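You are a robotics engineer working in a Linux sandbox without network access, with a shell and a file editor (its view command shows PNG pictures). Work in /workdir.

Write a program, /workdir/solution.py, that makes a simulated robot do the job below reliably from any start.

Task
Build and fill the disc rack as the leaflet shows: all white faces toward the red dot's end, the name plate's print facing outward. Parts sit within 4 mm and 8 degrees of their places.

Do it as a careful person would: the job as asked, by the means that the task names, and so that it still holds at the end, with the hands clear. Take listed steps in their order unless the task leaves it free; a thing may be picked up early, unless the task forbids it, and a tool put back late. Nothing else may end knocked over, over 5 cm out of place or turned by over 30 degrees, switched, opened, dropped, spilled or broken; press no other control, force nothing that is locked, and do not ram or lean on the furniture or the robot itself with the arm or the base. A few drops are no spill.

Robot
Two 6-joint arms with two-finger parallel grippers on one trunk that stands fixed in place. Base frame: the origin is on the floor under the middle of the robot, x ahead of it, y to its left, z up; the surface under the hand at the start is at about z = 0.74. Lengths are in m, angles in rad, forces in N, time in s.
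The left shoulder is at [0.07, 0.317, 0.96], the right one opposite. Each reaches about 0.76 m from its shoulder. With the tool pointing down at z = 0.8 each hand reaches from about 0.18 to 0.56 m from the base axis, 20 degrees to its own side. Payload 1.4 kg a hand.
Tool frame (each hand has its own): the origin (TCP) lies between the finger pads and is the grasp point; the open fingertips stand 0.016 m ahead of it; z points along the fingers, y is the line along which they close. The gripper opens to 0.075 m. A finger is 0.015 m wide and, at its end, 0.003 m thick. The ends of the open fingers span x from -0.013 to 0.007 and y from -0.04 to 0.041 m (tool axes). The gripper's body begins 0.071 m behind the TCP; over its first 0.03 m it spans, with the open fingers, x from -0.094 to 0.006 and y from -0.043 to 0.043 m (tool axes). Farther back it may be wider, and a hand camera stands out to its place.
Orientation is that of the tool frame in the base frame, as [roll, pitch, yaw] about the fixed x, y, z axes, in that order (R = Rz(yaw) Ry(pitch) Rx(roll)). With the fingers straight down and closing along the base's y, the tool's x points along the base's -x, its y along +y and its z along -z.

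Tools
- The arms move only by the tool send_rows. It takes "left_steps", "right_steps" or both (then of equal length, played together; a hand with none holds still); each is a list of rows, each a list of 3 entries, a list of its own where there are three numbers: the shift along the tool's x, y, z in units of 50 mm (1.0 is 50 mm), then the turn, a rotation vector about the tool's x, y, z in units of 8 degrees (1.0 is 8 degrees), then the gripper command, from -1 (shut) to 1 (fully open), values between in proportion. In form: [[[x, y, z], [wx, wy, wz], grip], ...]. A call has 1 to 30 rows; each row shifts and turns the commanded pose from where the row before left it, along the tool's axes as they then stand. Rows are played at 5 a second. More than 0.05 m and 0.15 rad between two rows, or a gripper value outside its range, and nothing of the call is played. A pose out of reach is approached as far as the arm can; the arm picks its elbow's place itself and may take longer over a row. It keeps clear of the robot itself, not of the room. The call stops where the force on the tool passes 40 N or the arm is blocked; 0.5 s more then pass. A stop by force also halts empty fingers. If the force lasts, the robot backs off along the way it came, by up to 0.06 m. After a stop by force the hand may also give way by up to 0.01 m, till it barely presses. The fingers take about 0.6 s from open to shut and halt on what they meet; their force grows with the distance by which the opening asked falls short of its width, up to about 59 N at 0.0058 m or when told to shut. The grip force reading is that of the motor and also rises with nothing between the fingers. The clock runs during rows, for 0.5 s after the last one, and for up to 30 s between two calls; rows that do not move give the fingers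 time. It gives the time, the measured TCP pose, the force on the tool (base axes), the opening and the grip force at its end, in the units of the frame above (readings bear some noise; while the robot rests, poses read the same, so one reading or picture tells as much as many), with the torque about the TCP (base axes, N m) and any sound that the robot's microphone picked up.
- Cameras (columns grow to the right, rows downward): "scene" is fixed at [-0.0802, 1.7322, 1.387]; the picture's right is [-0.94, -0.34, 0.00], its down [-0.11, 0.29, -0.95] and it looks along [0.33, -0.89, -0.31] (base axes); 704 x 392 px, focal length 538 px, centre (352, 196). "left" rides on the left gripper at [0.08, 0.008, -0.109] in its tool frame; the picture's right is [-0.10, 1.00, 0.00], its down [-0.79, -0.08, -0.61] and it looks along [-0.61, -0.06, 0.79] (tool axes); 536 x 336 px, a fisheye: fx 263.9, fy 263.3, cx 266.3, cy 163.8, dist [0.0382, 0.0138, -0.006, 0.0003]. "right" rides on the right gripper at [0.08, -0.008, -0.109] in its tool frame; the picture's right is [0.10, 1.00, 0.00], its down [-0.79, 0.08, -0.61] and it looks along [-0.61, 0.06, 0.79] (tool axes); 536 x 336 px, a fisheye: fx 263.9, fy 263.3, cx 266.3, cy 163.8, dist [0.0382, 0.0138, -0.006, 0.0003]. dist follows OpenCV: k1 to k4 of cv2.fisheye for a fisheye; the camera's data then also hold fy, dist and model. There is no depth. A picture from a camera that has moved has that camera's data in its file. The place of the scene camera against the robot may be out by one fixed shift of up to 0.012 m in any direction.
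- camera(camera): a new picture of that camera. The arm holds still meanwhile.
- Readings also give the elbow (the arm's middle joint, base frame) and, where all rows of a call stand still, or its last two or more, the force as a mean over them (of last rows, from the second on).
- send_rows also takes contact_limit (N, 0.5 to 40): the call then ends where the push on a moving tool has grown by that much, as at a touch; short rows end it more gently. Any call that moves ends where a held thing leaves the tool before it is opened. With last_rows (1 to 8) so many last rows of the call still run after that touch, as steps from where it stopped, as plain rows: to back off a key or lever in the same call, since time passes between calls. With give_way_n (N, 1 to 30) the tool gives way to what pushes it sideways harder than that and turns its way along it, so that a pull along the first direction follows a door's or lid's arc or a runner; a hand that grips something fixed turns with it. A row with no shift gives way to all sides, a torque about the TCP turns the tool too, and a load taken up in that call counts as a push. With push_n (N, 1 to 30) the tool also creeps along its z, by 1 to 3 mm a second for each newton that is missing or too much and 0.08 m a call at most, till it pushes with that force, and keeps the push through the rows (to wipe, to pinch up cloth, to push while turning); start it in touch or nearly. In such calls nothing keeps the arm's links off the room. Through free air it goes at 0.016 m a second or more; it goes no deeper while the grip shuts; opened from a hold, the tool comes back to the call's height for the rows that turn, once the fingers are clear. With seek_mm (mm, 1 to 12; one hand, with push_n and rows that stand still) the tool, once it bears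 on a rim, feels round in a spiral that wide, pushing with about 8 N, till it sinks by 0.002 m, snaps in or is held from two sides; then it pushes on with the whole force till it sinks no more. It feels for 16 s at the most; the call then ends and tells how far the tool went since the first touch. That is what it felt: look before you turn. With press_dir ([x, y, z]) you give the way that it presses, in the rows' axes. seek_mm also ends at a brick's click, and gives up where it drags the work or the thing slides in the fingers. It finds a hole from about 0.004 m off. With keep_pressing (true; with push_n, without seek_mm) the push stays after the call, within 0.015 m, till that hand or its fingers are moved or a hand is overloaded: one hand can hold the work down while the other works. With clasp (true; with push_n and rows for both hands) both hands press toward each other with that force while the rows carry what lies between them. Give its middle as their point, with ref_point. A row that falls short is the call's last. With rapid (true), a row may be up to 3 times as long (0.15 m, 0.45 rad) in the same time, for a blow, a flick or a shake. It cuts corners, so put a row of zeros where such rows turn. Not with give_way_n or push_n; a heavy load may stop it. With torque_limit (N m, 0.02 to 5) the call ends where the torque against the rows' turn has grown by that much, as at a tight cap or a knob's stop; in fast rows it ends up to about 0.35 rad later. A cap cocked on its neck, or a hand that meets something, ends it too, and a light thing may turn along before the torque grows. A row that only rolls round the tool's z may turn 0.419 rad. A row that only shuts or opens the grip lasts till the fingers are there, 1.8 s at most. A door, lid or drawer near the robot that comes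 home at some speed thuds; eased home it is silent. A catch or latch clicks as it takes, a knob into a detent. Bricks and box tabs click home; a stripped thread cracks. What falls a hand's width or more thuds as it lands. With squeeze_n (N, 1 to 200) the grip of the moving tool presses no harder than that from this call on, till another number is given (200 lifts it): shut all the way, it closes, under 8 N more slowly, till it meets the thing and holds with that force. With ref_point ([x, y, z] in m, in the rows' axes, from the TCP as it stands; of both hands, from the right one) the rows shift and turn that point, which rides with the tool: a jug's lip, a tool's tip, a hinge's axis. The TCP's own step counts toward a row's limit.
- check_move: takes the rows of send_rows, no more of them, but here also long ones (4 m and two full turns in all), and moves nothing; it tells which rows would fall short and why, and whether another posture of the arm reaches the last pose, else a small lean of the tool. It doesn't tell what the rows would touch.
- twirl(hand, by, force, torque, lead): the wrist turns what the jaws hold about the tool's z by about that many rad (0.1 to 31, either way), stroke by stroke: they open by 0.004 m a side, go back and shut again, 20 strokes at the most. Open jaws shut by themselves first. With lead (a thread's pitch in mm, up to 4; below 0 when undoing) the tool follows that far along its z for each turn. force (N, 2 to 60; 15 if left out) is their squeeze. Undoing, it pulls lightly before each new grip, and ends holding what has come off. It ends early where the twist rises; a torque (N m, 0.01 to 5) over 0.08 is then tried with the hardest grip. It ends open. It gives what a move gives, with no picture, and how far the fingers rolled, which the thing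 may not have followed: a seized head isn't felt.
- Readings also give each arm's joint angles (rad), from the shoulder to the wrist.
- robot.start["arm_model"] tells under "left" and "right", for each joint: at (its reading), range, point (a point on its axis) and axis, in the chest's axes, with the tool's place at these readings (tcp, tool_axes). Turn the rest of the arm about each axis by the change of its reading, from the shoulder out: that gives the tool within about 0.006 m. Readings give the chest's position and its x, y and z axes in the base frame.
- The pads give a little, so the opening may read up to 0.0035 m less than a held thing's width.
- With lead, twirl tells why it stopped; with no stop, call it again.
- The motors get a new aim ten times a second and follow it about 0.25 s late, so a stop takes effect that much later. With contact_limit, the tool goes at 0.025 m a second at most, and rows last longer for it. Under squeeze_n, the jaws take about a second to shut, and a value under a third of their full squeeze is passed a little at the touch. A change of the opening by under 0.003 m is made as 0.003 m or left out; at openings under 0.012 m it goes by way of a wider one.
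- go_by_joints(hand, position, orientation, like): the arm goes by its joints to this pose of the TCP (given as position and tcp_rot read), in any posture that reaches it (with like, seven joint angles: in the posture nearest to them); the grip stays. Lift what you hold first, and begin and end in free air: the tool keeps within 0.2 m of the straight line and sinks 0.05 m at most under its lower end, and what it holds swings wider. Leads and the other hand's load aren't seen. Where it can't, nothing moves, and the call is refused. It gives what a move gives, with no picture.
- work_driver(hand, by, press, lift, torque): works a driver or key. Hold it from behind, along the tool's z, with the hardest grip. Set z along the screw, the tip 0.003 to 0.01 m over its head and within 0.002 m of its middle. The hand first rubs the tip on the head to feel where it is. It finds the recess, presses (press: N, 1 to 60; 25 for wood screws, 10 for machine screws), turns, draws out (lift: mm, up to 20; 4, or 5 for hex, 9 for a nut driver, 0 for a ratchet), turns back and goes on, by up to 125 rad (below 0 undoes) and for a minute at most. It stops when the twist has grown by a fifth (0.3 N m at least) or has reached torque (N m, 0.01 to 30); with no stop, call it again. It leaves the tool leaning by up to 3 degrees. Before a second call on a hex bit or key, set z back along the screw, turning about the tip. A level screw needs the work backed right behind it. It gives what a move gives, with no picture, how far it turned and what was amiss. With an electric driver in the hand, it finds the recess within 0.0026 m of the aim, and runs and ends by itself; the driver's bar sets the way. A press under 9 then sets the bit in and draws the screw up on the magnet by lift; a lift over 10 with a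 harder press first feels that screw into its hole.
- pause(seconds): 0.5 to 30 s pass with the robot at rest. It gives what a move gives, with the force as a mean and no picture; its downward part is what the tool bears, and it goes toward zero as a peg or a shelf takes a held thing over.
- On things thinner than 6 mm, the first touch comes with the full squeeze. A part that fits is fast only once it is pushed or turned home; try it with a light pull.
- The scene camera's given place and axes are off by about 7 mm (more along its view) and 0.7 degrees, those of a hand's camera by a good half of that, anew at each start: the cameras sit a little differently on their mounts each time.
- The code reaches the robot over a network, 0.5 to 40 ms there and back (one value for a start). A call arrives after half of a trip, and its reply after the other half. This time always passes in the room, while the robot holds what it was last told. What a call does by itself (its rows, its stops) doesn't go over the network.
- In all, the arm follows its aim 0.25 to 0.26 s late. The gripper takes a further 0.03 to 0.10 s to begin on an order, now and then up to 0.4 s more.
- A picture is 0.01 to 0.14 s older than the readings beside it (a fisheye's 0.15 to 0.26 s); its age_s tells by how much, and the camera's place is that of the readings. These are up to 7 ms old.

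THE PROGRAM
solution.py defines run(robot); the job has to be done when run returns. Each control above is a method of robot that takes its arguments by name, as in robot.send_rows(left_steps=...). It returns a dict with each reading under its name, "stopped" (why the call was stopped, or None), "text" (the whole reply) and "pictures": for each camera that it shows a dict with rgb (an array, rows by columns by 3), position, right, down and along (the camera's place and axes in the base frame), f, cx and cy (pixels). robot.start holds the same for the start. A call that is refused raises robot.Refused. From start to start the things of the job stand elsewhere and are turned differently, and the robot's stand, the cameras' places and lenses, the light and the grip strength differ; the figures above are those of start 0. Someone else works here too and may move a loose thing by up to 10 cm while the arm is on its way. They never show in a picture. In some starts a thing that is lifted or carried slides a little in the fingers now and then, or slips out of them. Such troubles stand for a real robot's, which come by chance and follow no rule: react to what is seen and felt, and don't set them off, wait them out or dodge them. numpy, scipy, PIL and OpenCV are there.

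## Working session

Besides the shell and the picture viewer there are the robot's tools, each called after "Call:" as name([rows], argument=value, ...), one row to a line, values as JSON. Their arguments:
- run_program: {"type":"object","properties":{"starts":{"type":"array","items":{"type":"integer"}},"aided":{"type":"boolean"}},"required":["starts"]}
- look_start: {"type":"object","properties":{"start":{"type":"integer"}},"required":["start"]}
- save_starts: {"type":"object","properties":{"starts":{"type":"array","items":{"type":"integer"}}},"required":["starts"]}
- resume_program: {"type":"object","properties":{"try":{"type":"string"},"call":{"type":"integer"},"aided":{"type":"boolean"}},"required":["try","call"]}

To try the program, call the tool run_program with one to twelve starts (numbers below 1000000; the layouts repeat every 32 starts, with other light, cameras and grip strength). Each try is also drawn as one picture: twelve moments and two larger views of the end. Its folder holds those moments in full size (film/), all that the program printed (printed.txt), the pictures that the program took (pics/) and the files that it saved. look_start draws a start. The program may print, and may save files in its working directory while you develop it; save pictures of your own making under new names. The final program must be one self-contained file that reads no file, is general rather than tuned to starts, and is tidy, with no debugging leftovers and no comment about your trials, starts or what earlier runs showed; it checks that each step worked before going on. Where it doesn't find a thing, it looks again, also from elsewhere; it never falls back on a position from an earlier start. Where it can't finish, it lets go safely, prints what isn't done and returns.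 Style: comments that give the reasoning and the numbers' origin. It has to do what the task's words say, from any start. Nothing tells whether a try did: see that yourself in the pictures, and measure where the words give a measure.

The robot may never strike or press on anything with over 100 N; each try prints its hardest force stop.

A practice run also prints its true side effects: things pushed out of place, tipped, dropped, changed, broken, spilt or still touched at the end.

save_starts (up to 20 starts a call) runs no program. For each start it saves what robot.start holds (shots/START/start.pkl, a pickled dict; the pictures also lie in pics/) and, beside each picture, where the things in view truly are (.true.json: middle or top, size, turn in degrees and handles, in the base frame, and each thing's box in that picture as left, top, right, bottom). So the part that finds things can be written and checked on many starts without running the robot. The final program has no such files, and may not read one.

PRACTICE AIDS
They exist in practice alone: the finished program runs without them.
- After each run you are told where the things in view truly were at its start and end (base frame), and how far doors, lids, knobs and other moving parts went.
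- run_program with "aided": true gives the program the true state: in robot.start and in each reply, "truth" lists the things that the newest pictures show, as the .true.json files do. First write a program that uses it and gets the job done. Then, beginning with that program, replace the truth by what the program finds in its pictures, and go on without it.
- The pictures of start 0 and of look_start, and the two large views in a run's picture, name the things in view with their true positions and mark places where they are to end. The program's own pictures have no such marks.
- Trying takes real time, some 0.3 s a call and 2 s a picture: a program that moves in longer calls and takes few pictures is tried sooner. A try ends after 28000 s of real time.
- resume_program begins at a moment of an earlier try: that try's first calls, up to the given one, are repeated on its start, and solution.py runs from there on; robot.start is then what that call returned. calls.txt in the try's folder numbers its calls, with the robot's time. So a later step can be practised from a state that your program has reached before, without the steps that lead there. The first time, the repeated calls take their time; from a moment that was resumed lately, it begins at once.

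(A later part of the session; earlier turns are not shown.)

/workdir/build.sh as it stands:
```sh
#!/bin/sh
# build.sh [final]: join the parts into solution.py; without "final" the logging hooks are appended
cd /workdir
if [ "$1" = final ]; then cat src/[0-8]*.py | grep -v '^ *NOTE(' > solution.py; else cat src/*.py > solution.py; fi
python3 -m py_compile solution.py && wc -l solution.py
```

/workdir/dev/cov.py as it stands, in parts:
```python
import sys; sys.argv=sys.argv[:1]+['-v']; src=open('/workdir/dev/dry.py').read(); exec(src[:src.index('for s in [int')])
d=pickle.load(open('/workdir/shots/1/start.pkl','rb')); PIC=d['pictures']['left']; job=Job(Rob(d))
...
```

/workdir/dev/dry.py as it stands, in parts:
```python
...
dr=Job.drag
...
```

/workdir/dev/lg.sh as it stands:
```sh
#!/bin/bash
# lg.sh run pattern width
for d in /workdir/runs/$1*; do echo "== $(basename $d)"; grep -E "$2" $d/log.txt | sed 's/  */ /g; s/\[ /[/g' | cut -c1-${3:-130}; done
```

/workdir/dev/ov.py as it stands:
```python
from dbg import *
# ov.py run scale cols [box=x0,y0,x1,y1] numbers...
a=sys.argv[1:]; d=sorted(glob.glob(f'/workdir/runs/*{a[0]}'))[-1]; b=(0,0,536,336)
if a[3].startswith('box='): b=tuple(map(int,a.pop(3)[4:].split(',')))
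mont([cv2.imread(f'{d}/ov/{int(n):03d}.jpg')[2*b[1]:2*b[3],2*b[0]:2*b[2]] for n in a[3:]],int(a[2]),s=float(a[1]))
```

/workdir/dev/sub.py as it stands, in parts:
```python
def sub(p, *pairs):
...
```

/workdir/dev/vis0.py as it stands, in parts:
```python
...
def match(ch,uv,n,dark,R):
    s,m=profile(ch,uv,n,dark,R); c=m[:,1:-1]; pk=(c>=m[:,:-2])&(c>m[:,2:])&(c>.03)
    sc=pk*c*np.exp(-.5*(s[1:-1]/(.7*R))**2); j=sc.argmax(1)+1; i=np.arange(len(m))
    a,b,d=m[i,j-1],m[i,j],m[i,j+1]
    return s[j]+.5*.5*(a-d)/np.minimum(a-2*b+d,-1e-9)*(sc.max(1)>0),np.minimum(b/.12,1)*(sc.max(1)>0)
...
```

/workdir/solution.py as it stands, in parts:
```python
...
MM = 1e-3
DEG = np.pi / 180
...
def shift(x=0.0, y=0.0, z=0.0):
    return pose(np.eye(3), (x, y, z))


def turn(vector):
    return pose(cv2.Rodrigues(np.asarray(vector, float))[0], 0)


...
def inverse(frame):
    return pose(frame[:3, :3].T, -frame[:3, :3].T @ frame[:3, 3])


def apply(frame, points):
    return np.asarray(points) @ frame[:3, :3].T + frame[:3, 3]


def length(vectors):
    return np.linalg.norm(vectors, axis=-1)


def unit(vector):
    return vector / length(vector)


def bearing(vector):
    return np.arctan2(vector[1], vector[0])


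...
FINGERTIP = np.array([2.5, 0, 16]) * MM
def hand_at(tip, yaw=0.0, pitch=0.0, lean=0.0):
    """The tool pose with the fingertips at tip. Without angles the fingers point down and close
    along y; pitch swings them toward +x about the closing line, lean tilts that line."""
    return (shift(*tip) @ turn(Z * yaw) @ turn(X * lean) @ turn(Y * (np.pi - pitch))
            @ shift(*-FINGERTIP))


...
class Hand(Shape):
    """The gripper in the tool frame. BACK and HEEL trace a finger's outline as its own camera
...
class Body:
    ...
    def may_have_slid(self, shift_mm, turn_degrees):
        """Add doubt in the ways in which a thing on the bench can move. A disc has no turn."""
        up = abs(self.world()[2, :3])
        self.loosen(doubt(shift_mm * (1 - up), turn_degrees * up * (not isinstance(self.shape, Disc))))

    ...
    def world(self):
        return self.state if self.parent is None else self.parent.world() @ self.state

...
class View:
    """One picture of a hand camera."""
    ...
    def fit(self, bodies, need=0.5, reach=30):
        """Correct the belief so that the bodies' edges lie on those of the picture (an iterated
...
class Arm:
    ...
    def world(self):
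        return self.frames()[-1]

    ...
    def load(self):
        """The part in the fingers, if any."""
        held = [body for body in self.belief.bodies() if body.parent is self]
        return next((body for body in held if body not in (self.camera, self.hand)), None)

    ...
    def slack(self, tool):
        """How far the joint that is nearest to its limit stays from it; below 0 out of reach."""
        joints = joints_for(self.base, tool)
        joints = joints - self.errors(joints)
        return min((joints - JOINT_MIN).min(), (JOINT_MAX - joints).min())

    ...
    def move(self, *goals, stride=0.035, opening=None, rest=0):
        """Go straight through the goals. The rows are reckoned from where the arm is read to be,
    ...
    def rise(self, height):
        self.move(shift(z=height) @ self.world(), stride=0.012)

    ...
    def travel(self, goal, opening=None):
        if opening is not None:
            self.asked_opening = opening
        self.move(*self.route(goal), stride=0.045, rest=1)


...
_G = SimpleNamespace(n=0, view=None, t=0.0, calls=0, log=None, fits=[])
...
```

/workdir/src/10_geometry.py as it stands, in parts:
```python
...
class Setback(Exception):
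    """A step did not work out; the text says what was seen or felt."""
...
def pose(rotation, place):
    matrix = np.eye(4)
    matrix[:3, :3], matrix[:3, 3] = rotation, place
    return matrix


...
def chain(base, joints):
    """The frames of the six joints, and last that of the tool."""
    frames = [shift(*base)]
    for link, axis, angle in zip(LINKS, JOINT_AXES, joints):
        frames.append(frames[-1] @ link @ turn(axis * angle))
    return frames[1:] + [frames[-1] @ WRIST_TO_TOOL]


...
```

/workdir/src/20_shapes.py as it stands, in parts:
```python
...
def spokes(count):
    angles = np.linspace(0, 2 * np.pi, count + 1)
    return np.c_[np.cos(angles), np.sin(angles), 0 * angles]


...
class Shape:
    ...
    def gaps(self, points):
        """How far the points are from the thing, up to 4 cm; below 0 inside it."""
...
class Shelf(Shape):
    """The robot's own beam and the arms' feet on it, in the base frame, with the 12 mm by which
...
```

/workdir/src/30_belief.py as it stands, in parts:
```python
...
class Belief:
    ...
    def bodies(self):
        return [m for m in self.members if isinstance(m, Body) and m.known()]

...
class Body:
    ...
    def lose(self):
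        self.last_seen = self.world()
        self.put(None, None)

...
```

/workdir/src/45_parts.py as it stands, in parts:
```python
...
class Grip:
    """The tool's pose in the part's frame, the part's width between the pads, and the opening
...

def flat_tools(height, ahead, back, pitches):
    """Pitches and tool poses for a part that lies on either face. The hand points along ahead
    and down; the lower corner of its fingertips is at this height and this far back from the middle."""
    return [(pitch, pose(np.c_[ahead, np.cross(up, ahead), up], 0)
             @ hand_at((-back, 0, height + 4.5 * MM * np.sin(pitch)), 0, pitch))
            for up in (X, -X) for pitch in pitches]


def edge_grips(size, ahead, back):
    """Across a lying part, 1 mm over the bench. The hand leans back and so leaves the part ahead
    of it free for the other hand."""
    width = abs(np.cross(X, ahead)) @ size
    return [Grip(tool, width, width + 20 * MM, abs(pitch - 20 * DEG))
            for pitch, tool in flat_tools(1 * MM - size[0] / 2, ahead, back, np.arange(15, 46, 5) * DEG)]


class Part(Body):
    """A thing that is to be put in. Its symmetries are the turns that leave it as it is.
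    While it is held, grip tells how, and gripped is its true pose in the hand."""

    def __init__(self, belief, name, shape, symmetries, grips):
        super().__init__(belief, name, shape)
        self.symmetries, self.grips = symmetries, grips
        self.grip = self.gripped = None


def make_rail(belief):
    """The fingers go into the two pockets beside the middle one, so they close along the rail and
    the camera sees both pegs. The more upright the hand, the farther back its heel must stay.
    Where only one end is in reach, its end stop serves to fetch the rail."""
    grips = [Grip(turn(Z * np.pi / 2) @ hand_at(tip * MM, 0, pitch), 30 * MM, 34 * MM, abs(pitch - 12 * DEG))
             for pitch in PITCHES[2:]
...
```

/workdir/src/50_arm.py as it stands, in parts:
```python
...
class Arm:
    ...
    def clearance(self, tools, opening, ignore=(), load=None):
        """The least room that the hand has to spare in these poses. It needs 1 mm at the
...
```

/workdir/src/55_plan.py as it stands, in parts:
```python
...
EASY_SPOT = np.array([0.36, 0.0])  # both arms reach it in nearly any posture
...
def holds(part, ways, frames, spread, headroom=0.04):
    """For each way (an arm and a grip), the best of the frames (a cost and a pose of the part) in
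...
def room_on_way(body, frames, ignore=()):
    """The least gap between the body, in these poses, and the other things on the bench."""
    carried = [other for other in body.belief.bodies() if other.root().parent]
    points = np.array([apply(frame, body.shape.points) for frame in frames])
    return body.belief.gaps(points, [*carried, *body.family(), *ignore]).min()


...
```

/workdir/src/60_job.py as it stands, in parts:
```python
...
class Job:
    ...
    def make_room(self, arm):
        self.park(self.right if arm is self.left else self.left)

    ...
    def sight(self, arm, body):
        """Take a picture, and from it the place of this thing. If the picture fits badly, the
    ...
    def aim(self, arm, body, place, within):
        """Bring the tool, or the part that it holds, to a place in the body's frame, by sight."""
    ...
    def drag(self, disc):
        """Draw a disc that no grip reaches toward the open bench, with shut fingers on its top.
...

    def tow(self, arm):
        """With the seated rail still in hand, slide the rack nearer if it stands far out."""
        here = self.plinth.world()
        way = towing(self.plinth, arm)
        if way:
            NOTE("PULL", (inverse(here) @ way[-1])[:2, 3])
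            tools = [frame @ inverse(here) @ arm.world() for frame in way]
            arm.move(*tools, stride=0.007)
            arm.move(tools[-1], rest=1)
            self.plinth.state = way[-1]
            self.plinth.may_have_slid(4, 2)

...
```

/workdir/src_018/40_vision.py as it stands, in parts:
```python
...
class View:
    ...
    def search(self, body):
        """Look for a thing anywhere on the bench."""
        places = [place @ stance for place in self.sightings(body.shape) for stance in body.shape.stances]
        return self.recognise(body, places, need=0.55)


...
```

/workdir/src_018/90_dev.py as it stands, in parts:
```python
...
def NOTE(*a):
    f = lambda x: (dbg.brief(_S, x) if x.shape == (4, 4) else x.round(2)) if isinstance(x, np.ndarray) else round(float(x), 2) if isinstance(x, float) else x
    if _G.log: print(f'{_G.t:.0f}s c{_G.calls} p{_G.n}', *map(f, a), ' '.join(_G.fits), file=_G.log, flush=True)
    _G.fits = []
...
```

```bash
cd /workdir && grep -nE "DRAG|dragged" runs/018_start36/log.txt | cut -c1-200; grep -n -A22 "def drag" src_018/60_job.py; cat > exp/resume.py <<'EOF'

def _resume(robot, run, n):
    arm, pic = pickle.load(open(f'/workdir/runs/{run}/ov/{n:03d}.pkl', 'rb'))
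    job = arm.belief.job; _G.job = job
    for a in job.arms:
        a.robot = robot
    return job, arm, View(arm.camera, pic)
EOF
cat > exp/drag2.py <<'EOF'

def _run(robot):
    job, arm, view = _resume(robot, '021_start84', 196)
    disc = next(d for d in job.discs if d in job.to_do)
    job.sight(arm, disc)
    def trial(name, pitch, roll, ahead, press, opening=0, stroke=0.025):
        c = disc.world()[:3, 3]
        way = unit((c - arm.base) * (1, 1, 0))
        tool = hand_at(c + way * ahead * MM + Z * 5 * MM, bearing(way), pitch * DEG) @ shift(*FINGERTIP) @ turn(Z * roll * DEG) @ shift(*-FINGERTIP)
        low = apply(tool, np.vstack([s.corners for s in Hand(opening).fingers]))[:, 2].min()
        tool = shift(z=c[2] + 5 * MM - low) @ tool
        if arm.slack(tool) < 0 or arm.slack(shift(z=-press * MM) @ tool) < -0.2:
            print(name, 'out of reach', arm.slack(tool)); return
        into = inverse(disc.world())
        arm.travel(shift(z=0.04) @ tool, opening)
        for h, w in ((30, 10), (6, 3)):
            job.aim(arm, disc, into @ shift(z=h * MM) @ tool, w * MM)
        before = disc.world(); over = arm.world()
        pressed = shift(z=-press * MM) @ disc.world() @ into @ tool
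        arm.move(pressed, shift(*-way * stroke) @ pressed, stride=0.004, rest=2)
        f = arm.force; lag = (arm.world() - shift(*-way * stroke) @ pressed)[:3, 3] / MM
        arm.view()
        arm.rise(0.03); arm.move(rest=1)
        v = arm.view(); disc.may_have_slid(30, 0); s = v.fit([disc], reach=70)
        d = (disc.world() - before)[:3, 3]
        print(name, 'pic', _G.n, 'range %.3f' % length((c - arm.base)[:2]), 'force', f, 'lag', lag.round(1), 'fit %.2f' % s, 'moved %.1f of %.0f' % (-d @ way / MM, stroke / MM), 'aside %.1f' % (np.cross(Z, way) @ d / MM))
    trial('rolled deep', 48, -90, 0, 18)
    trial('rolled hook', 60, -90, 31, 8)
    trial('unrolled 50', 50, 0, -10, 9)
    trial('unrolled 50 open', 50, 0, -10, 9, opening=0.012)
    trial('rolled hook 50', 50, -90, 30, 8)
    trial('roll 25', 55, -25, -5, 9)
EOF
./build.sh && cat exp/resume.py exp/drag2.py >> solution.py
```

```text
219:762s c610 p201 DRAG disc no. 2 [0.69 0.02] 
224:789s c625 p205 DRAG disc no. 2 [0.69 0.02] 
252:    def drag(self, disc):
253-        """Draw a disc that no grip reaches toward the open bench, with shut fingers on its top.
254-        With the wrist rolled the camera is out of the way, and the hand can lie flatter."""
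255-        touches = [Grip(tool @ shift(*FINGERTIP) @ turn(Z * roll) @ shift(*-FINGERTIP), 0, 0, abs(pitch - 35 * DEG))
256-                   for pitch, tool in flat_tools(6 * MM, Z, 5 * MM, np.arange(20, 61, 10) * DEG)
257-                   for roll in (0, -np.pi / 2, np.pi / 2)]
258-        frames = [(0, disc.world() @ symmetry) for symmetry in disc.symmetries]
259-        picks = holds(disc, product(self.arms, touches), frames, spread=True)
260-        if not picks:
261-            raise Setback(f"the {disc.name} is out of reach")
262-        self.reach_for(disc, picks[0])
263-
264-        def merit(stroke):
265-            way = [shift(*stroke * share) @ disc.world() for share in (0.3, 0.6, 1)]
266-            return 2 * min(room_on_way(disc, way), 0.02) - length(way[-1][:2, 3] - EASY_SPOT)
267-
268-        arm, stroke = picks[0].arm, max(0.045 * spokes(16), key=merit)
269-        pressed = shift(z=-5 * MM) @ arm.world()
270-        arm.move(pressed, shift(*stroke) @ pressed, stride=0.006)
271-        arm.rise(0.04)
272-        disc.lose()
273-
274-    def pull_nearer(self, arm):
1790 solution.py
```

Call:
resume_program(try="021_start84", call=589)

```text
start 84: the program ran to its end; ended at 793 s after 61 calls; force stops 0; side effects: none; picture: runs/022_start84/film.png
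truly, at the start (base frame, m): rack plinth middle [0.603, 0.171, 0.761], turned -97.0 degrees; rack rail middle [0.41, 0.155, 0.764], turned -45.0 degrees; divider middle [0.424, 0.483, 0.767], turned -84.0 degrees; divider middle [0.427, 0.448, 0.767], turned -84.0 degrees; divider middle [0.431, 0.412, 0.767], turned -84.0 degrees; divider middle [0.434, 0.376, 0.767], turned -84.0 degrees; divider middle [0.489, 0.49, 0.767], turned -84.0 degrees; divider middle [0.493, 0.454, 0.767], turned -84.0 degrees; divider middle [0.496, 0.418, 0.767], turned -84.0 degrees; name plate middle [0.548, 0.442, 0.761], turned -84.0 degrees; show disc middle [0.37, 0.009, 0.745], turned -151.0 degrees; show disc middle [0.424, -0.072, 0.745], turned -114.0 degrees; show disc middle [0.63, -0.147, 0.745], turned 2.0 degrees; show disc middle [0.507, -0.024, 0.745], turned -84.0 degrees; show disc middle [0.482, -0.142, 0.745], turned -97.0 degrees; show disc middle [0.725, -0.068, 0.745], turned 173.0 degrees
truly, at the end (base frame, m): rack plinth middle [0.507, 0.183, 0.761], turned -97.0 degrees; rack rail middle [0.524, 0.181, 0.792], turned -97.0 degrees; divider middle [0.531, 0.239, 0.795], turned -97.0 degrees; divider middle [0.528, 0.22, 0.795], turned -97.0 degrees; divider middle [0.526, 0.2, 0.795], turned -97.0 degrees; divider middle [0.524, 0.181, 0.795], turned -97.0 degrees; divider middle [0.522, 0.162, 0.795], turned -97.0 degrees; divider middle [0.52, 0.142, 0.795], turned -97.0 degrees; divider middle [0.517, 0.123, 0.795], turned -97.0 degrees; name plate middle [0.548, 0.442, 0.761], turned -84.0 degrees; show disc middle [0.532, 0.249, 0.809], turned -7.0 degrees; show disc middle [0.527, 0.21, 0.809], turned 173.0 degrees; show disc middle [0.518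, 0.133, 0.809], turned 175.0 degrees; show disc middle [0.523, 0.171, 0.809], turned 173.0 degrees; show disc middle [0.525, 0.191, 0.809], turned 173.0 degrees; show disc middle [0.686, -0.085, 0.745], turned 171.0 degrees
rolled deep pic 5 range 0.701 force [6.3 2.2 1.4] lag [12.1  4.4 16. ] fit 0.90 moved 0.3 of 25 aside 0.3
rolled hook pic 9 range 0.701 force [ 7.6  3.2 -2.1] lag [3.8 2.4 4.3] fit 0.97 moved 22.1 of 25 aside 1.3
unrolled 50 pic 13 range 0.679 force [ 5.1  2.6 -1.9] lag [ 5.   1.1 -0. ] fit 0.93 moved -0.5 of 25 aside -0.1
unrolled 50 open pic 17 range 0.680 force [ 7.2  2.4 -1.7] lag [4.7 1.3 0.3] fit 0.94 moved 0.3 of 25 aside -0.5
rolled hook 50 pic 21 range 0.680 force [ 7.   3.  -1.1] lag [4.6 1.2 3. ] fit 0.93 moved 21.2 of 25 aside -0.2
roll 25 pic 25 range 0.658 force [ 2.4  0.8 -1.5] lag [3.1 0.6 0.5] fit 0.93 moved 0.2 of 25 aside -1.1
robot 793s, real 49s, cpu 5s, 25 pictures
```

```bash
cd /workdir/dev && cat sub.py dry.py dry2.sh kd.py
```

```text
def sub(p, *pairs):
    p='/workdir/'+p; s=open(p).read()
    for a,b in zip(pairs[::2],pairs[1::2]):
        if isinstance(a,tuple):
            assert s.count(a[0])==1,(p,a[0],s.count(a[0]))
            i=s.index(a[0]); j=s.index(a[1],i) if a[1] else len(s); s=s[:i]+b+s[j:]
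        else:
            assert s.count(a)==1,(p,a,s.count(a)); s=s.replace(a,b)
    open(p,'w').write(s)
"""kinematic dry run of the job on saved layouts: perfect arms, no pictures"""
from dbg import *
import traceback
S=load(); from sol import *
V='-v' in sys.argv
KD=pickle.load(open('/workdir/dev/discs.pkl','rb'))
S.NOTE=lambda *a:(V and a[0]=='PLAN' or a[0] in('DRAG','RELAY','PULL') or a[0]=='PLAN' and (max(a[3],a[5])>1.5 or a[4]=='right')) and print('   ',*[brief(S,x) if getattr(x,'shape',0)==(4,4) else np.round(x,2) if not isinstance(x,str) else x for x in a])
class Rob:
    Refused=ValueError
    def __init__(s,d):
        s.start=d; s.d=dict(d); s.T={h:pose(Rotation.from_euler('xyz',d[h+'_tcp_rot']).as_matrix(),d[h+'_position']) for h in('left','right')}; s.w={'left':0,'right':0}; s.t=0; s.n=0; s.worst={}
    def camera(s,camera): s.n+=1; return dict(pictures={camera:{'x':1}})
    def send_rows(s,**k):
        for h in s.T:
            rows=k.get(h+'_steps',[]); assert len(rows)<=30
            for p,w,g in rows:
                assert np.isfinite([p,w]).all() and length(p)<=1 and length(w)*8*DEG<=.15 and -1<=g<=1
                s.T[h]=s.T[h]@shift(*np.array(p)*.05)@turn(np.array(w)*8*DEG); s.t+=.2
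                o=(g+1)/2*.075; s.w[h]*=o<s.w[h]; s.d[h+'_opening']=max(o,s.w[h])
            s.d[h+'_position']=s.T[h][:3,3]; s.d[h+'_tcp_rot']=Rotation.from_matrix(s.T[h][:3,:3]).as_euler('xyz')
        s.t+=.5; return dict(s.d,stopped=None)
class FV(View):
    def __init__(s,camera,picture): s.camera=camera; s.belief=camera.belief; s.picture=PIC; s.size=np.array([536,336])
    def fit(s,*a,**k): return .9
    support=fit
    def sees(s,p): return s.shows(p[None,:3,3]+.01*Z,.5)[0]
    def sightings(s,shape):
        if shape is not Disc: return [p for n,p in W.items() if n==type(shape).__name__.lower() and s.sees(p)]
        return [p for p in W['discs'] if s.sees(p) and s.belief.gaps(p[None,:3,3]+.005*Z,[])[0]>0]
    def recognise(s,b,places,sockets=()):
        if places: b.put(None,places[0]@(Disc.stances[int(places[0][0,3]*1e3)%2] if 'disc' in b.name else shift())); return .9
    def chart(s): s.belief.bare|=s.shows(BENCH,.55)
    def ink(s,p): return 1,1
    def confirms(s,p): return True
S.View=FV
co=Job.close_on
def close_on(self,arm,part,guise,grip):
    arm.robot.w[arm.name]=grip.width-.001; p=part.world()[:2,3]
    if part in self.discs and part.parent is None: W['discs']=[d for d in W['discs'] if length(d[:2,3]-p)>.02]
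    return co(self,arm,part,guise,grip)
Job.close_on=close_on
dr=Job.drag
def drag(self,disc):
    p=disc.world()[:2,3]; dr(self,disc); q=min((a.world()@shift(*FINGERTIP) for a in self.arms),key=lambda T:T[2,3])[:2,3]
    W['discs']=[d for d in W['discs'] if length(d[:2,3]-p)>.02]+[shift(*(p+.65*(q-p)),.74)]
Job.drag=drag
ro=Arm.route
def route(self,goal):
    P=ro(self,goal); c=self.clearance(P,self.opening,load=self.load()).min(); sl=self.slack(goal)
    if c<-.002 or sl<-.02: print('    route',self.name,getattr(self.load(),'name',''),'clear %.3f slack %.2f'%(c,sl),self.world()[:3,3],goal[:3,3])
    return P
Arm.route=route
for s in [int(a) for a in sys.argv[1:] if a!='-v'] or range(22):
    d=pickle.load(open(f'/workdir/shots/{s}/start.pkl','rb')); tr=truth(s); PIC=d['pictures']['left']
    th=lambda n:[shift(*t['centre'][:2],.74)@turn(Z*t['yaw']*DEG) for t in tr if t['name']==n]
    W=dict(plinth=th('rack plinth')[0],rail=th('rack rail')[0],holder=th('name plate')[0]@shift(y=-.0675),discs=th('show disc'))
    rng=np.random.default_rng(s)
    if s in KD: W['discs']=[shift(*p,.74) for p in KD[s]]
    while len(W['discs'])<8:
        p=shift(rng.uniform(.25,.6),rng.uniform(-.35,-.2),.74)
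        if min(length(p[:2,3]-q[:2,3]) for q in W['discs'])>.08: W['discs'].append(p)
    r=Rob(d); t=time.time()
    try: S.run(r); e=''
    except Setback as x: e=str(x)
    except Exception: e=traceback.format_exc()[-500:]
    print(s,'%.0fs %d pictures, cpu %.0f'%(r.t,r.n,time.time()-t),e)
(python dry.py 18 0 1 2 3 4 5 6 7 8 9 > /tmp/a 2>&1 & python dry.py 10 11 12 13 14 15 16 17 19 20 21 > /tmp/b 2>&1; wait); cat /tmp/a /tmp/b | cut -c1-130 | uniq | sed 's/ pictures.*//; s/^  */;/' | awk '/^[0-9]/{print $0 s; s=""; next}{s=s $0}'
"""collect believed disc places (all eight) from runs, for the dry run"""
from dbg import *
import re
S=load(); from sol import *
f='/workdir/dev/discs.pkl'; KD=pickle.load(open(f,'rb')) if os.path.exists(f) else {}
for run in sorted(glob.glob(f'/workdir/runs/{sys.argv[1]}_*')):
    m=re.search(r' p(\d+) (PLAN|RELAY)',open(run+'/log.txt').read())
    if not m: continue
    job=pickle.load(open(f'{run}/ov/{int(m[1])+1:03d}.pkl','rb'))[0].belief.job
    P=[d.world()[:2,3] for d in job.discs if d.known() and d.world()[0,3]<.8]
    if len(P)==8: KD[int(run.split('start')[1])%32]=P
pickle.dump(KD,open(f,'wb')); print(sorted(KD))
```

```bash
cd /workdir/dev && cp -r ../src ../src_021 && python - <<'EOF'
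from sub import sub
sub('src/45_parts.py', ('def flat_tools', 'class Part(Body)'), '''def edge_grips(size, ahead, back):
    """Across a part that lies on either face, this far back from its middle, with the lower corner
    of the fingertips 1 mm over the bench. The hand points along ahead and down, and so leaves the
    part ahead of it free for the other hand."""
    width = abs(np.cross(X, ahead)) @ size
    return [Grip(pose(np.c_[ahead, np.cross(up, ahead), up], -up * size[0] / 2)
                 @ hand_at((-back, 0, (1 + 4.5 * np.sin(pitch)) * MM), 0, pitch),
                 width, width + 20 * MM, abs(pitch - 20 * DEG))
            for up in (X, -X) for pitch in np.arange(15, 46, 5) * DEG]


def rakes():
    """The ways to push a lying disc along its z: the shut fingertips stand 9 mm behind its rim,
    at half its height, and come over it or from a side. With the wrist rolled the camera is out of
    the way, so the hand can lie flatter and reaches 7 cm farther than in a grip."""
    return [Grip(turn(-Y * np.pi / 2) @ hand_at(-31 * MM * X, np.pi + yaw, pitch)
                 @ shift(*FINGERTIP) @ turn(Z * roll) @ shift(*-FINGERTIP),
                 0, 0, abs(pitch - 30 * DEG) + 0.3 * abs(yaw))
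            for yaw in np.arange(-75, 76, 25) * DEG for pitch in np.array([20, 35, 45, 55, 62]) * DEG
            for roll in (0, -np.pi / 2, np.pi / 2)]


''')
sub('src/60_job.py', ('    def drag(self, disc):', '    def tow(self'), '''    def drag(self, disc):
        """Rake a disc that no grip reaches 5 cm toward the open bench."""
        here = disc.world()

        def loss(stroke):
            way = [shift(*stroke * share) @ here for share in (0.3, 0.6, 1)]
            return length(way[-1][:2, 3] - EASY_SPOT) - 2 * min(room_on_way(disc, way), 0.02)

        frames = [(60 * loss(stroke), shift(*here[:3, 3]) @ turn(Z * bearing(stroke)) @ turn(Y * np.pi / 2))
                  for stroke in 0.05 * spokes(24) if loss(stroke) < loss(0 * stroke)]
        picks = holds(disc, product(self.arms, rakes()), frames, spread=True)
        if not picks:
            raise Setback(f"the {disc.name} is out of reach")
        arm, tool = picks[0].arm, picks[0].frame @ picks[0].grip.tool
        self.make_room(arm)
        arm.travel(shift(z=0.05) @ tool, opening=0)
        for height, within in ((45 * MM, 15 * MM), (15 * MM, 3 * MM)):
            self.aim(arm, disc, inverse(here) @ shift(z=height) @ tool, within)
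        tool = disc.world() @ inverse(here) @ tool
        arm.move(tool, shift(*0.05 * picks[0].frame[:3, 2]) @ tool, stride=0.005)
        NOTE("dragged", picks[0].frame[:3, 2], tool[:3, 2], arm.joints / DEG, picks[0].grip.cost, arm.force)
        arm.rise(0.04)
        disc.lose()

''')
sub('dev/dry.py', "    p=disc.world()[:2,3]; dr(self,disc); q=min((a.world()@shift(*FINGERTIP) for a in self.arms),key=lambda T:T[2,3])[:2,3]", "    p=disc.world()[:2,3]; dr(self,disc); q=p+.06*LAST[0][1][:2]",
 "S.NOTE=lambda *a:(V", "LAST=[0]\nS.NOTE=lambda *a:(LAST.__setitem__(0,a) or V and a[0]=='dragged' or V")
EOF
cd .. && ./build.sh && cd dev && python kd.py 021 && python dry.py -v 3 4 8 20 9 | grep -vE "PLAN" | cut -c1-200
```

```text
1793 solution.py
[0, 3, 4, 6, 7, 8, 9, 10, 11, 12, 13, 17, 18, 19, 20]
    PULL [ 0.   -0.04]
    DRAG disc no. 8 [0.7 0. ]
    dragged [-0.97 -0.26  0.  ] [ 0.81 -0.14 -0.57] [-25.41  72.78  52.32  -0.1  -12.57 -98.98] 0.57 [-0.5 -0.9 -0.2]
3 638s 186 pictures, cpu 27 
    PULL [ 0.  -0.1]
    DRAG disc no. 8 [0.7  0.01]
    dragged [-0.97 -0.26  0.  ] [ 0.81 -0.14 -0.57] [-25.13  70.52  57.39  -2.94 -12.34 -98.81] 0.57 [-0.5 -0.4 -0.3]
4 632s 187 pictures, cpu 24 
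    PULL [-0.   -0.06]
    DRAG disc no. 7 [ 0.75 -0.23]
    dragged [-0.87  0.5   0.  ] [ 0.82 -0.07 -0.57] [ 5.01 68.67 61.74 -6.    8.18 95.78] 0.57 [-0.1 -0.9 -0.8]
8 642s 189 pictures, cpu 26 
    PULL [ 0.  -0.1]
    DRAG disc no. 8 [ 0.73 -0.08]
    dragged [-0.97  0.26  0.  ] [ 0.81  0.14 -0.57] [16.25 71.4  55.65 -2.89  5.12 93.59] 0.57 [ 1.  -0.7  0.7]
20 639s 187 pictures, cpu 26 
    RELAY rail left 2.59
    DRAG disc no. 7 [ 0.18 -0.04]
    route right  clear -0.008 slack 0.49 [ 0.302 -0.401  0.976] [ 0.173 -0.067  0.806]
    dragged [0.5  0.87 0.  ] [-0.68  0.18 -0.71] [ 47.7   54.83  77.81  72.46 -38.93 -36.13] 0.65 [0.4 0.3 0.8]
    DRAG disc no. 7 [ 0.2  -0.01]
    dragged [0.71 0.71 0.  ] [-0.54 -0.2  -0.82] [-48.65  50.59  79.23  64.76  32.29  25.51] 0.22 [-0.1  0.  -0.5]
9 660s 191 pictures, cpu 37 
```

```bash
cd /workdir/dev && ./lg.sh 021 'SLID|GONE|INK|SHIFTED|SETBACK|STOPPED' 140
```

```text
== 021_start50
1064s c808 p256 INK 0.6737714 True 
1106s c846 p269 SETBACK the right hand stays 5 mm off its aim at the name plate 
== 021_start67
== 021_start68
== 021_start70
72s c34 p11 SETBACK no free place is known for the rail 
850s c653 p209 INK 0.6074233 True 
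== 021_start71
49s c18 p7 SHIFTED rail rai:0.61 rai:0.85
842s c714 p241 INK 0.75839996 True 
== 021_start72
116s c56 p17 STOPPED stopped in row 4 (left hand): the held thing left the tool; the commanded pose is now the measured one 
116s c56 p17 SETBACK the rail has slipped out of the fingers 
== 021_start73
479s c409 p142 SETBACK the fingers shut to 0 mm at the disc no. 7 
525s c440 p150 SLID disc no. 7 [5.6 -0.2 0.2 0. 0. -0.1] dis:0.45 dis:0.68
974s c782 p257 INK 0.7580652 True 
== 021_start74
922s c724 p233 INK 0.63115025 True 
== 021_start75
840s c652 p212 INK 0.5350938 True 
== 021_start77
147s c92 p25 SETBACK no free place is known for the rail 
170s c108 p28 STOPPED stopped in row 4 (left hand): the held thing left the tool; the commanded pose is now the measured one 
170s c108 p28 SETBACK the rail has slipped out of the fingers 
208s c142 p39 SETBACK the left hand stays 4 mm off its aim at the plinth 
979s c773 p248 INK 0.7319195 True 
== 021_start81
1095s c914 p300 INK 0.7353325 True 
== 021_start84
```

```bash
cd /workdir/dev && cat > seq.py <<'EOF'
import sys,glob,re,collections
tot=collections.Counter(); sup=collections.defaultdict(list)
for run in sorted(sum((glob.glob(f'/workdir/runs/{a}*') for a in sys.argv[1:]),[])):
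    out=[]; cur=''
    for l in open(run+'/log.txt'):
        m=re.match(r'\S+ c\d+ p\d+ (A|B|C|R|SEATED|PLAN) (\w+)',l)
        if not m: continue
        if m[1]=='PLAN': cur+='|' if cur else ''
        elif m[1]=='SEATED':
            out.append(cur); tot[m[2],cur.count('A')]+=1; cur=''
            sup[m[2]].append(float(re.search(r' (\d\.\d+) ',l)[1]))
        else: cur+=m[1]
    print(run[-8:],' '.join(o.replace('ABC','.') if 0<i<8 or i==16 else o.replace('AC','.') for i,o in enumerate(out)),cur)
print(sorted(tot.items()))
print({k:sorted(v)[:4] for k,v in sup.items()})
EOF
python seq.py 021
```

```text
_start50 . . AABABAAAAB. . ARBC . . . . . . . . . .C . A.C 
_start67 . ARBC . ARBC ARBC ARBARBARBC . . . . . . . . . 
_start68 . . . . ABARBC . . . . . . . . . . 
_start70 . ARBC . ARBC . . . ABA. . . . . . . . . A. 
_start71 . ABAARBARBC AB. ARBC . . ABA. ABAABAABAABARBC . . . . . . . . A. 
_start72 . AA. A. A. ARBARBC ARBC . . .C . . .C . . .C 
_start73 .C ABARBC A. ABARBC . AAAABABARBC AABARBC . . . . . . . . . . 
_start74 . ABA. ABAABA. . . ABAABARBC ARBC ARBC . . . . . . . . . 
_start75 . ABARBC ABABARBC A. . . ARBC . . . . . . . . . . 
_start77 ARC AARBC . AARBC ABARBC ARBAABARBC . AARBC . . . . . . . . . 
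_start81 . AARBC AAAAAABAARB. AAAA. . ABAABAAA. AABAABA. ARBC . . . . . . . . . 
_start84 ARC . . . AA. . ARBC AABA. . . . . . . . 
[(('disc', 1), 92), (('divider', 1), 49), (('divider', 2), 15), (('divider', 3), 8), (('divider', 4), 4), (('divider', 5), 2), (('divider', 6), 2), (('divider', 7), 1), (('divider', 8), 2), (('divider', 9), 1), (('name', 1), 5), (('name', 2), 3), (('rail', 1), 12)]
{'rail': [0.73, 0.83, 0.87, 0.87], 'divider': [0.44, 0.55, 0.63, 0.67], 'disc': [0.52, 0.55, 0.57, 0.65], 'name': [0.87, 0.9, 0.9, 0.92]}
```

```bash
cd /workdir/dev && sed 's/  */ /g; s/\[ /[/g' ../runs/021_start73/log.txt | awk '$1+0>=440 && $1+0<=545' | cut -c1-170; grep -H "SEATED divider.* 0\.[45]" ../runs/021*/log.txt | cut -c1-150; sed 's/  */ /g; s/\[ /[/g' ../runs/021_start73/moves.txt | awk '$1+0>=455 && $1+0<=482' | cut -c1-170
```

```text
441s c382 p135 dragged [0.05 0.02 0. ] [-5. -4.8 5.1] [0.9 11.3 -1.5 -2.3 0.6 1.8] 
451s c387 p136 stock 0 discs lost lef:0.94 pli:0.84 hol:0.00 dis:0.73 dis:0.83 dis:0.75 dis:0.90 dis:1.00 dis:0.00 dis:0.75 dis:0.00 dis:0.95 dis:0.00
451s c387 p136 PLAN disc no. 7 right 0.92 left 0.14 9 0 
466s c392 p137 aim disc no. 7 [-4.1 -1.5 3.2 -0.2 -0.2 -0.7] dis:0.98
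467s c394 p138 aim disc no. 7 [-0.5 1. 0.5 0.1 0.2 0.1] dis:0.96
469s c397 p139 aim disc no. 7 [4.5 0.6 5.1 0.2 0.3 0.2] dis:0.95
471s c400 p140 aim disc no. 7 [4.4 -0.1 3.9 0.2 0.1 -0.1] dis:0.95
473s c403 p141 aim disc no. 7 [4.5 0.7 4.5 -0. 0.1 -0.1] dis:0.88
475s c406 p142 aim disc no. 7 [5. 1.6 4.2 -0. 0. 0.1] dis:0.94
479s c409 p142 SETBACK the fingers shut to 0 mm at the disc no. 7 
493s c415 p143 stock 0 discs lost lef:0.92 pli:0.86 hol:0.00 dis:0.79 dis:0.83 dis:0.70 dis:0.94 dis:1.00 dis:0.00 dis:0.00 dis:0.00 dis:1.00 dis:0.00
493s c415 p143 PLAN disc no. 7 right 1.28 left 0.14 9 0 
508s c420 p144 aim disc no. 7 [-4.1 -2.8 2.2 0. -0.1 -0.8] dis:0.98
510s c422 p145 aim disc no. 7 [1.6 1.2 1.1 0.2 0.1 0.3] dis:0.95
512s c425 p146 aim disc no. 7 [6.2 0.9 6.3 -0.1 -0. 0.5] dis:0.97
514s c428 p147 aim disc no. 7 [4.3 1. 4. 0.1 0.1 -0. ] dis:0.92
516s c431 p148 aim disc no. 7 [4.2 0.3 3.7 0.1 0.1 -0.2] dis:0.94
518s c434 p149 aim disc no. 7 [3.5 0.3 3.9 0.2 -0.2 -0. ] dis:0.94
525s c440 p150 SLID disc no. 7 [5.6 -0.2 0.2 0. 0. -0.1] dis:0.45 dis:0.68
525s c440 p150 given [3.7 0.2 5.4 0.1 -0.1 -0.1] 
532s c443 p151 aim disc no. 7 [1. -5.7 5.8 -0.2 0. -0.5] dis:0.96
535s c446 p152 aim disc no. 7 [-0. 2.8 -0.2 0.1 -0.3 0.3] dis:0.95
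536s c448 p153 aim disc no. 7 [-0.7 -1.8 0.8 0.4 -0. 0.2] dis:0.83
538s c450 p154 aim disc no. 7 [0.4 2.2 0.2 0. -0. 0.3] dis:0.89
539s c452 p155 aim disc no. 7 [0.5 0.9 -0.1 0.2 0. 0.4] dis:0.89
../runs/021_start50/log.txt:427s c348 p112 SEATED divider no. 5 0.44 pli:0.77 pli:0.00
../runs/021_start50/log.txt:457s c373 p121 SEATED divider no. 6 0.55 pli:0.76 pli:0.00
455.8 c388 left 15 {} [285.9 410.9 977.7] [23.1 7.7 83.8 91.4 -3.6 4. ] [2.3 1.6 1.5] 15.0
464.8 c390 right 39 {} [223.1 30.8 808.4] [53.3 33.5 90.2 60.9 -37.6 -96.9] [-0.7 0.2 0.8] 63.7
465.8 c391 right 2 {} [225. 34. 808.6] [53.3 33.8 89.6 60.7 -37.7 -97.1] [-4.1 -2.9 1.3] 63.7
467.3 c393 right 4 {} [221.5 39.3 777.7] [54.1 38.2 90.6 55.1 -38.1 -97.2] [-0.3 -1.6 1.2] 63.7
468.4 c395 right 3 {} [221.3 39.4 769.9] [54.1 39.3 91. 53.7 -38.1 -97.2] [-0.6 -1.3 1.7] 63.7
469.2 c396 right 2 {} [221.3 39.3 769.9] [54.1 39.2 91. 53.7 -38.1 -97.2] [-0.4 0.1 1.5] 63.7
470.3 c398 right 2 {} [220.9 39.8 770.2] [54.2 39.3 90.8 53.9 -38.1 -97.2] [-2.1 -2.5 0.3] 63.7
471.2 c399 right 2 {} [220.3 39.1 769.3] [54.3 39.1 91.4 53.1 -38. -96.5] [0.4 -1.3 -2.4] 63.7
472.4 c401 right 2 {} [221.6 40.9 770.1] [54.3 39.1 91.1 53. -37.9 -96.5] [0.2 -0.6 0.5] 63.7
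473.3 c402 right 2 {} [220.7 39.9 769.8] [54.3 39. 91.4 52.9 -37.9 -96.3] [2.5 1.7 -0.6] 63.7
474.4 c404 right 2 {} [220.6 40.9 769.7] [54.4 39.1 91.2 52.9 -37.9 -96.3] [-1.6 -2.1 0.1] 63.7
475.4 c405 right 2 {} [220.6 40.8 769.8] [54.4 39. 91.3 52.9 -37.9 -96.3] [2.2 1.2 0. ] 63.7
476.3 c407 right 1 {} [220.5 40.7 769.8] [54.4 39. 91.3 52.9 -37.9 -96.3] [2.2 1.1 -0.3] 63.7
477.4 c408 right 3 {} [221.6 42.3 779.8] [54.5 37.9 90.4 54.8 -37.8 -96.3] [-0.3 -0.3 -2.4] 0.0
478.6 c409 right 3 {} [221.7 43.1 788.7] [54.6 37. 89.4 56.9 -37.8 -96.2] [3.9 2.9 -1.8] 63.8
479.9 c410 right 4 {} [242.6 32.9 826.8] [51.2 34.2 84.1 67.7 -37.3 -99.8] [-0.5 0.3 -1.6] 63.8
```

```bash
cd /workdir/dev && cat dbg.py | head -40; cat > t7.py <<'EOF'
from dbg import *
S=load(); from sol import *
arm,pic=pickle.load(open('/workdir/runs/021_start73/ov/142.pkl','rb'))
for T in (arm.reading, arm.world()):
    print(T.round(3))
    h=Hand(.064)
    for s in h.solids:
        p=apply(T,s.corners); g=Shelf().gaps(p); print(p[g.argmin()].round(3), g.min().round(4))
    print(arm.clearance([T],.064,[b for b in arm.belief.bodies() if 'disc' in b.name]))
print([f[:3,3].round(3) for f in chain(arm.base,arm.joints)])
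EOF
python t7.py; ls ../runs/*/chk.pkl
```

```text
"""development helpers: load src parts, overlays"""
import glob, pickle, json, types, sys, os, time
os.environ.setdefault('OMP_NUM_THREADS','1')
import numpy as np, cv2
np.set_printoptions(precision=3,suppress=True,linewidth=170)
def load():
    S=types.ModuleType('sol'); sys.modules['sol']=S
    for f in sorted(glob.glob('/workdir/src/[0-8]*.py')): exec(compile(open(f).read(),f,'exec'),S.__dict__)
    return S
def overlay(view,bodies=None,s=2,text=''):
    im=cv2.resize(view.picture['rgb'][:,:,::-1],None,fx=s,fy=s,interpolation=cv2.INTER_CUBIC).copy()
    for b in bodies or [b for b in view.belief.bodies() if type(b.shape).__name__ not in('Shape','Hand','Shelf')]:
        m=view.samples([b])
        if not len(m.pixels): continue
        o,c=view.nearest_edges(m,2)
        for u,w,r in zip(m.pixels,c,o): cv2.circle(im,tuple(((u+.5)*s*16-8).astype(int)),int(6*s),(0,255,0) if w>0 and abs(r)<1 else (255,0,255),-1,cv2.LINE_AA,4)
    cv2.putText(im,text,(5,im.shape[0]-8),0,.4*s,(0,255,255),1,cv2.LINE_AA)
    return im
def mont(ims,n,f='/workdir/v/m.png',s=1):
    ims=[cv2.resize(i,None,fx=s,fy=s,interpolation=cv2.INTER_AREA) for i in ims]
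    while len(ims)%n: ims.append(ims[0]*0)
    cv2.imwrite(f,np.vstack([np.hstack(ims[i:i+n]) for i in range(0,len(ims),n)]))
def truth(s):
    th={}
    for f in glob.glob(f'/workdir/shots/{s}/pics/*.true.json'):
        for t in json.load(open(f))['things']: th[(t['name'],tuple(t['centre']))]=t
    return list(th.values())
def brief(S,T): return np.r_[T[:3,3]*1e3,S.turn_of(T)/S.DEG].round(1)
[[ 0.682 -0.509 -0.525  0.221]
 [-0.394 -0.861  0.321  0.041]
 [-0.615 -0.012 -0.788  0.77 ]
 [ 0.     0.     0.     1.   ]]
[0.227 0.074 0.759] 0.04
[0.19  0.021 0.795] 0.0185
[0.223 0.076 0.795] 0.04
[0.172 0.003 0.857] -0.0001
[0.166 0.019 0.876] -0.0059
[0.197 0.006 0.904] 0.0254
[0.347 0.    0.827] 0.04
[-0.016]
[[ 0.663 -0.499 -0.557  0.227]
 [-0.382 -0.866  0.322  0.021]
 [-0.643 -0.001 -0.766  0.767]
 [ 0.     0.     0.     1.   ]]
[0.233 0.055 0.756] 0.04
[ 0.195 -0.006  0.793] 0.0226
[0.23  0.056 0.793] 0.04
[ 0.182 -0.018  0.856] 0.0102
[ 0.177 -0.002  0.875] 0.005
[ 0.209 -0.015  0.902] 0.0374
[ 0.356 -0.019  0.82 ] 0.04
[-0.005]
[array([ 0.06, -0.3 ,  0.96]), array([ 0.072, -0.284,  0.96 ]), array([ 0.168, -0.148,  1.165]), array([0.28 , 0.008, 1.002]), array([0.278, 0.005, 0.928]), array([0.278, 0.005, 0.928]), array([0.221, 0.041, 0.77 ])]
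../runs/020_start49/chk.pkl
```

```bash
cd /workdir/dev && python ov.py 021_start50 0.6 2 112 121 268 269 && sed 's/  */ /g; s/\[ /[/g' ../runs/021_start50/log.txt | awk '$1+0>=1064' | cut -c1-150
```

```text
1064s c808 p256 stock 0 discs lost lef:0.97 pli:0.99 hol:0.78
1064s c808 p256 INK 0.6737714 True 
1064s c808 p256 PLAN name plate left 3.47 right 0.94 93 59 
1070s c811 p257 aim name plate [2.3 2.4 0.8 -0.4 -0.2 0.4] hol:0.94
1072s c813 p258 aim name plate [1. -1.4 1.4 -0. -0.2 -0.3] hol:0.92
1074s c816 p259 aim name plate [-1.7 1.3 0.4 -0.3 0.2 -0.2] hol:0.85
1076s c819 p260 aim name plate [-5. -3.7 -2.3 0.5 0.2 -0.4] hol:0.75 hol:0.00
1079s c822 p261 aim name plate [-0.9 -2.1 -0.2 -0.2 0.1 -0.2] hol:0.84
1081s c825 p262 aim name plate [2. 1.9 1.1 0.2 -0.1 0.1] hol:0.85
1094s c832 p263 given [-3.1 0.1 -2.1 0.2 1.6 -0. ] nam:1.00
1098s c835 p264 aim name plate [0.5 -1.6 -4.5 0.4 1.4 0.3] nam:0.95
1100s c837 p265 aim name plate [1.7 -0.1 1.7 -0.2 -0.2 0.3] nam:0.97
1102s c840 p266 aim name plate [-3.3 0. 13.3 -0.3 -3.3 -0.1] nam:0.97
1104s c842 p267 aim name plate [-1.9 0.1 11.2 -0.2 -2.3 -0.3] nam:0.97
1105s c844 p268 aim name plate [-1.3 0. 10.3 -0.4 -1.9 -0.2] nam:0.92
1106s c846 p269 aim name plate [-0.9 0.1 9.6 -0.3 -2. -0.3] nam:0.92
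1106s c846 p269 SETBACK the right hand stays 5 mm off its aim at the name plate 
1108s c848 p269 PLAN name plate left 0 right 0.94 93 59 
1115s c852 p270 given [-3.2 -0.1 -2. -0.4 2.2 -0.1] nam:0.96
1119s c855 p271 aim name plate [1.4 -2.2 2.9 0.5 -0.4 0.2] nam:0.96
1121s c857 p272 aim name plate [-0.4 2.4 2.1 -0.4 -0.6 0.8] nam:0.86
1123s c860 p273 aim name plate [-1.6 -2.2 0.8 0.3 -1.1 -0.2] nam:0.96
1124s c862 p274 aim name plate [-0.6 -0.6 0.2 -0. -0.1 -0.4] nam:0.98
1137s c869 p275 aim plinth [2.8 -0.5 -5.9 1. 0.5 0.3] pli:0.75 pli:0.00 nam:0.97
1140s c872 p276 aim plinth [-0.3 0.4 -2.1 0.5 0.3 -0.4] pli:0.71 pli:0.00 nam:0.95
1142s c874 p277 A name plate [-1.04 2.81 -2.24] [5.08 0.14 -0.31] [0.6 -1. 1.7] 0.73 pli:0.73 nam:0.93
1145s c878 p278 aim plinth [0. 1. -0.1 -0.3 0.1 -0.2] pli:0.76 pli:0.00 nam:0.95
1148s c880 p279 A name plate [-0.15 1.64 -3.56] [4.61 -0.15 -0.17] [-2. -1.9 6.2] 0.72 pli:0.72 nam:0.91
1151s c882 p280 B name plate [0.02 0.73 -3.92] [0.04 -0.03 0.4 ] [-4.9 -5.1 14.9] 0.72 pli:0.72 nam:0.95
1152s c884 p281 C name plate [-0.04 4.6 -6.23] [0.81 0.04 0.49] [-4.7 -3.6 19.8] 0.73 pli:0.73 nam:0.71
1154s c886 p282 C name plate [0.16 6.27 -6.7 ] [1.08 0.21 0.26] [-3.4 -2.9 10.6] 0.73 pli:0.73 nam:0.80
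1157s c890 p283 SEATED name plate 0.9 pli:0.80 pli:0.00
```

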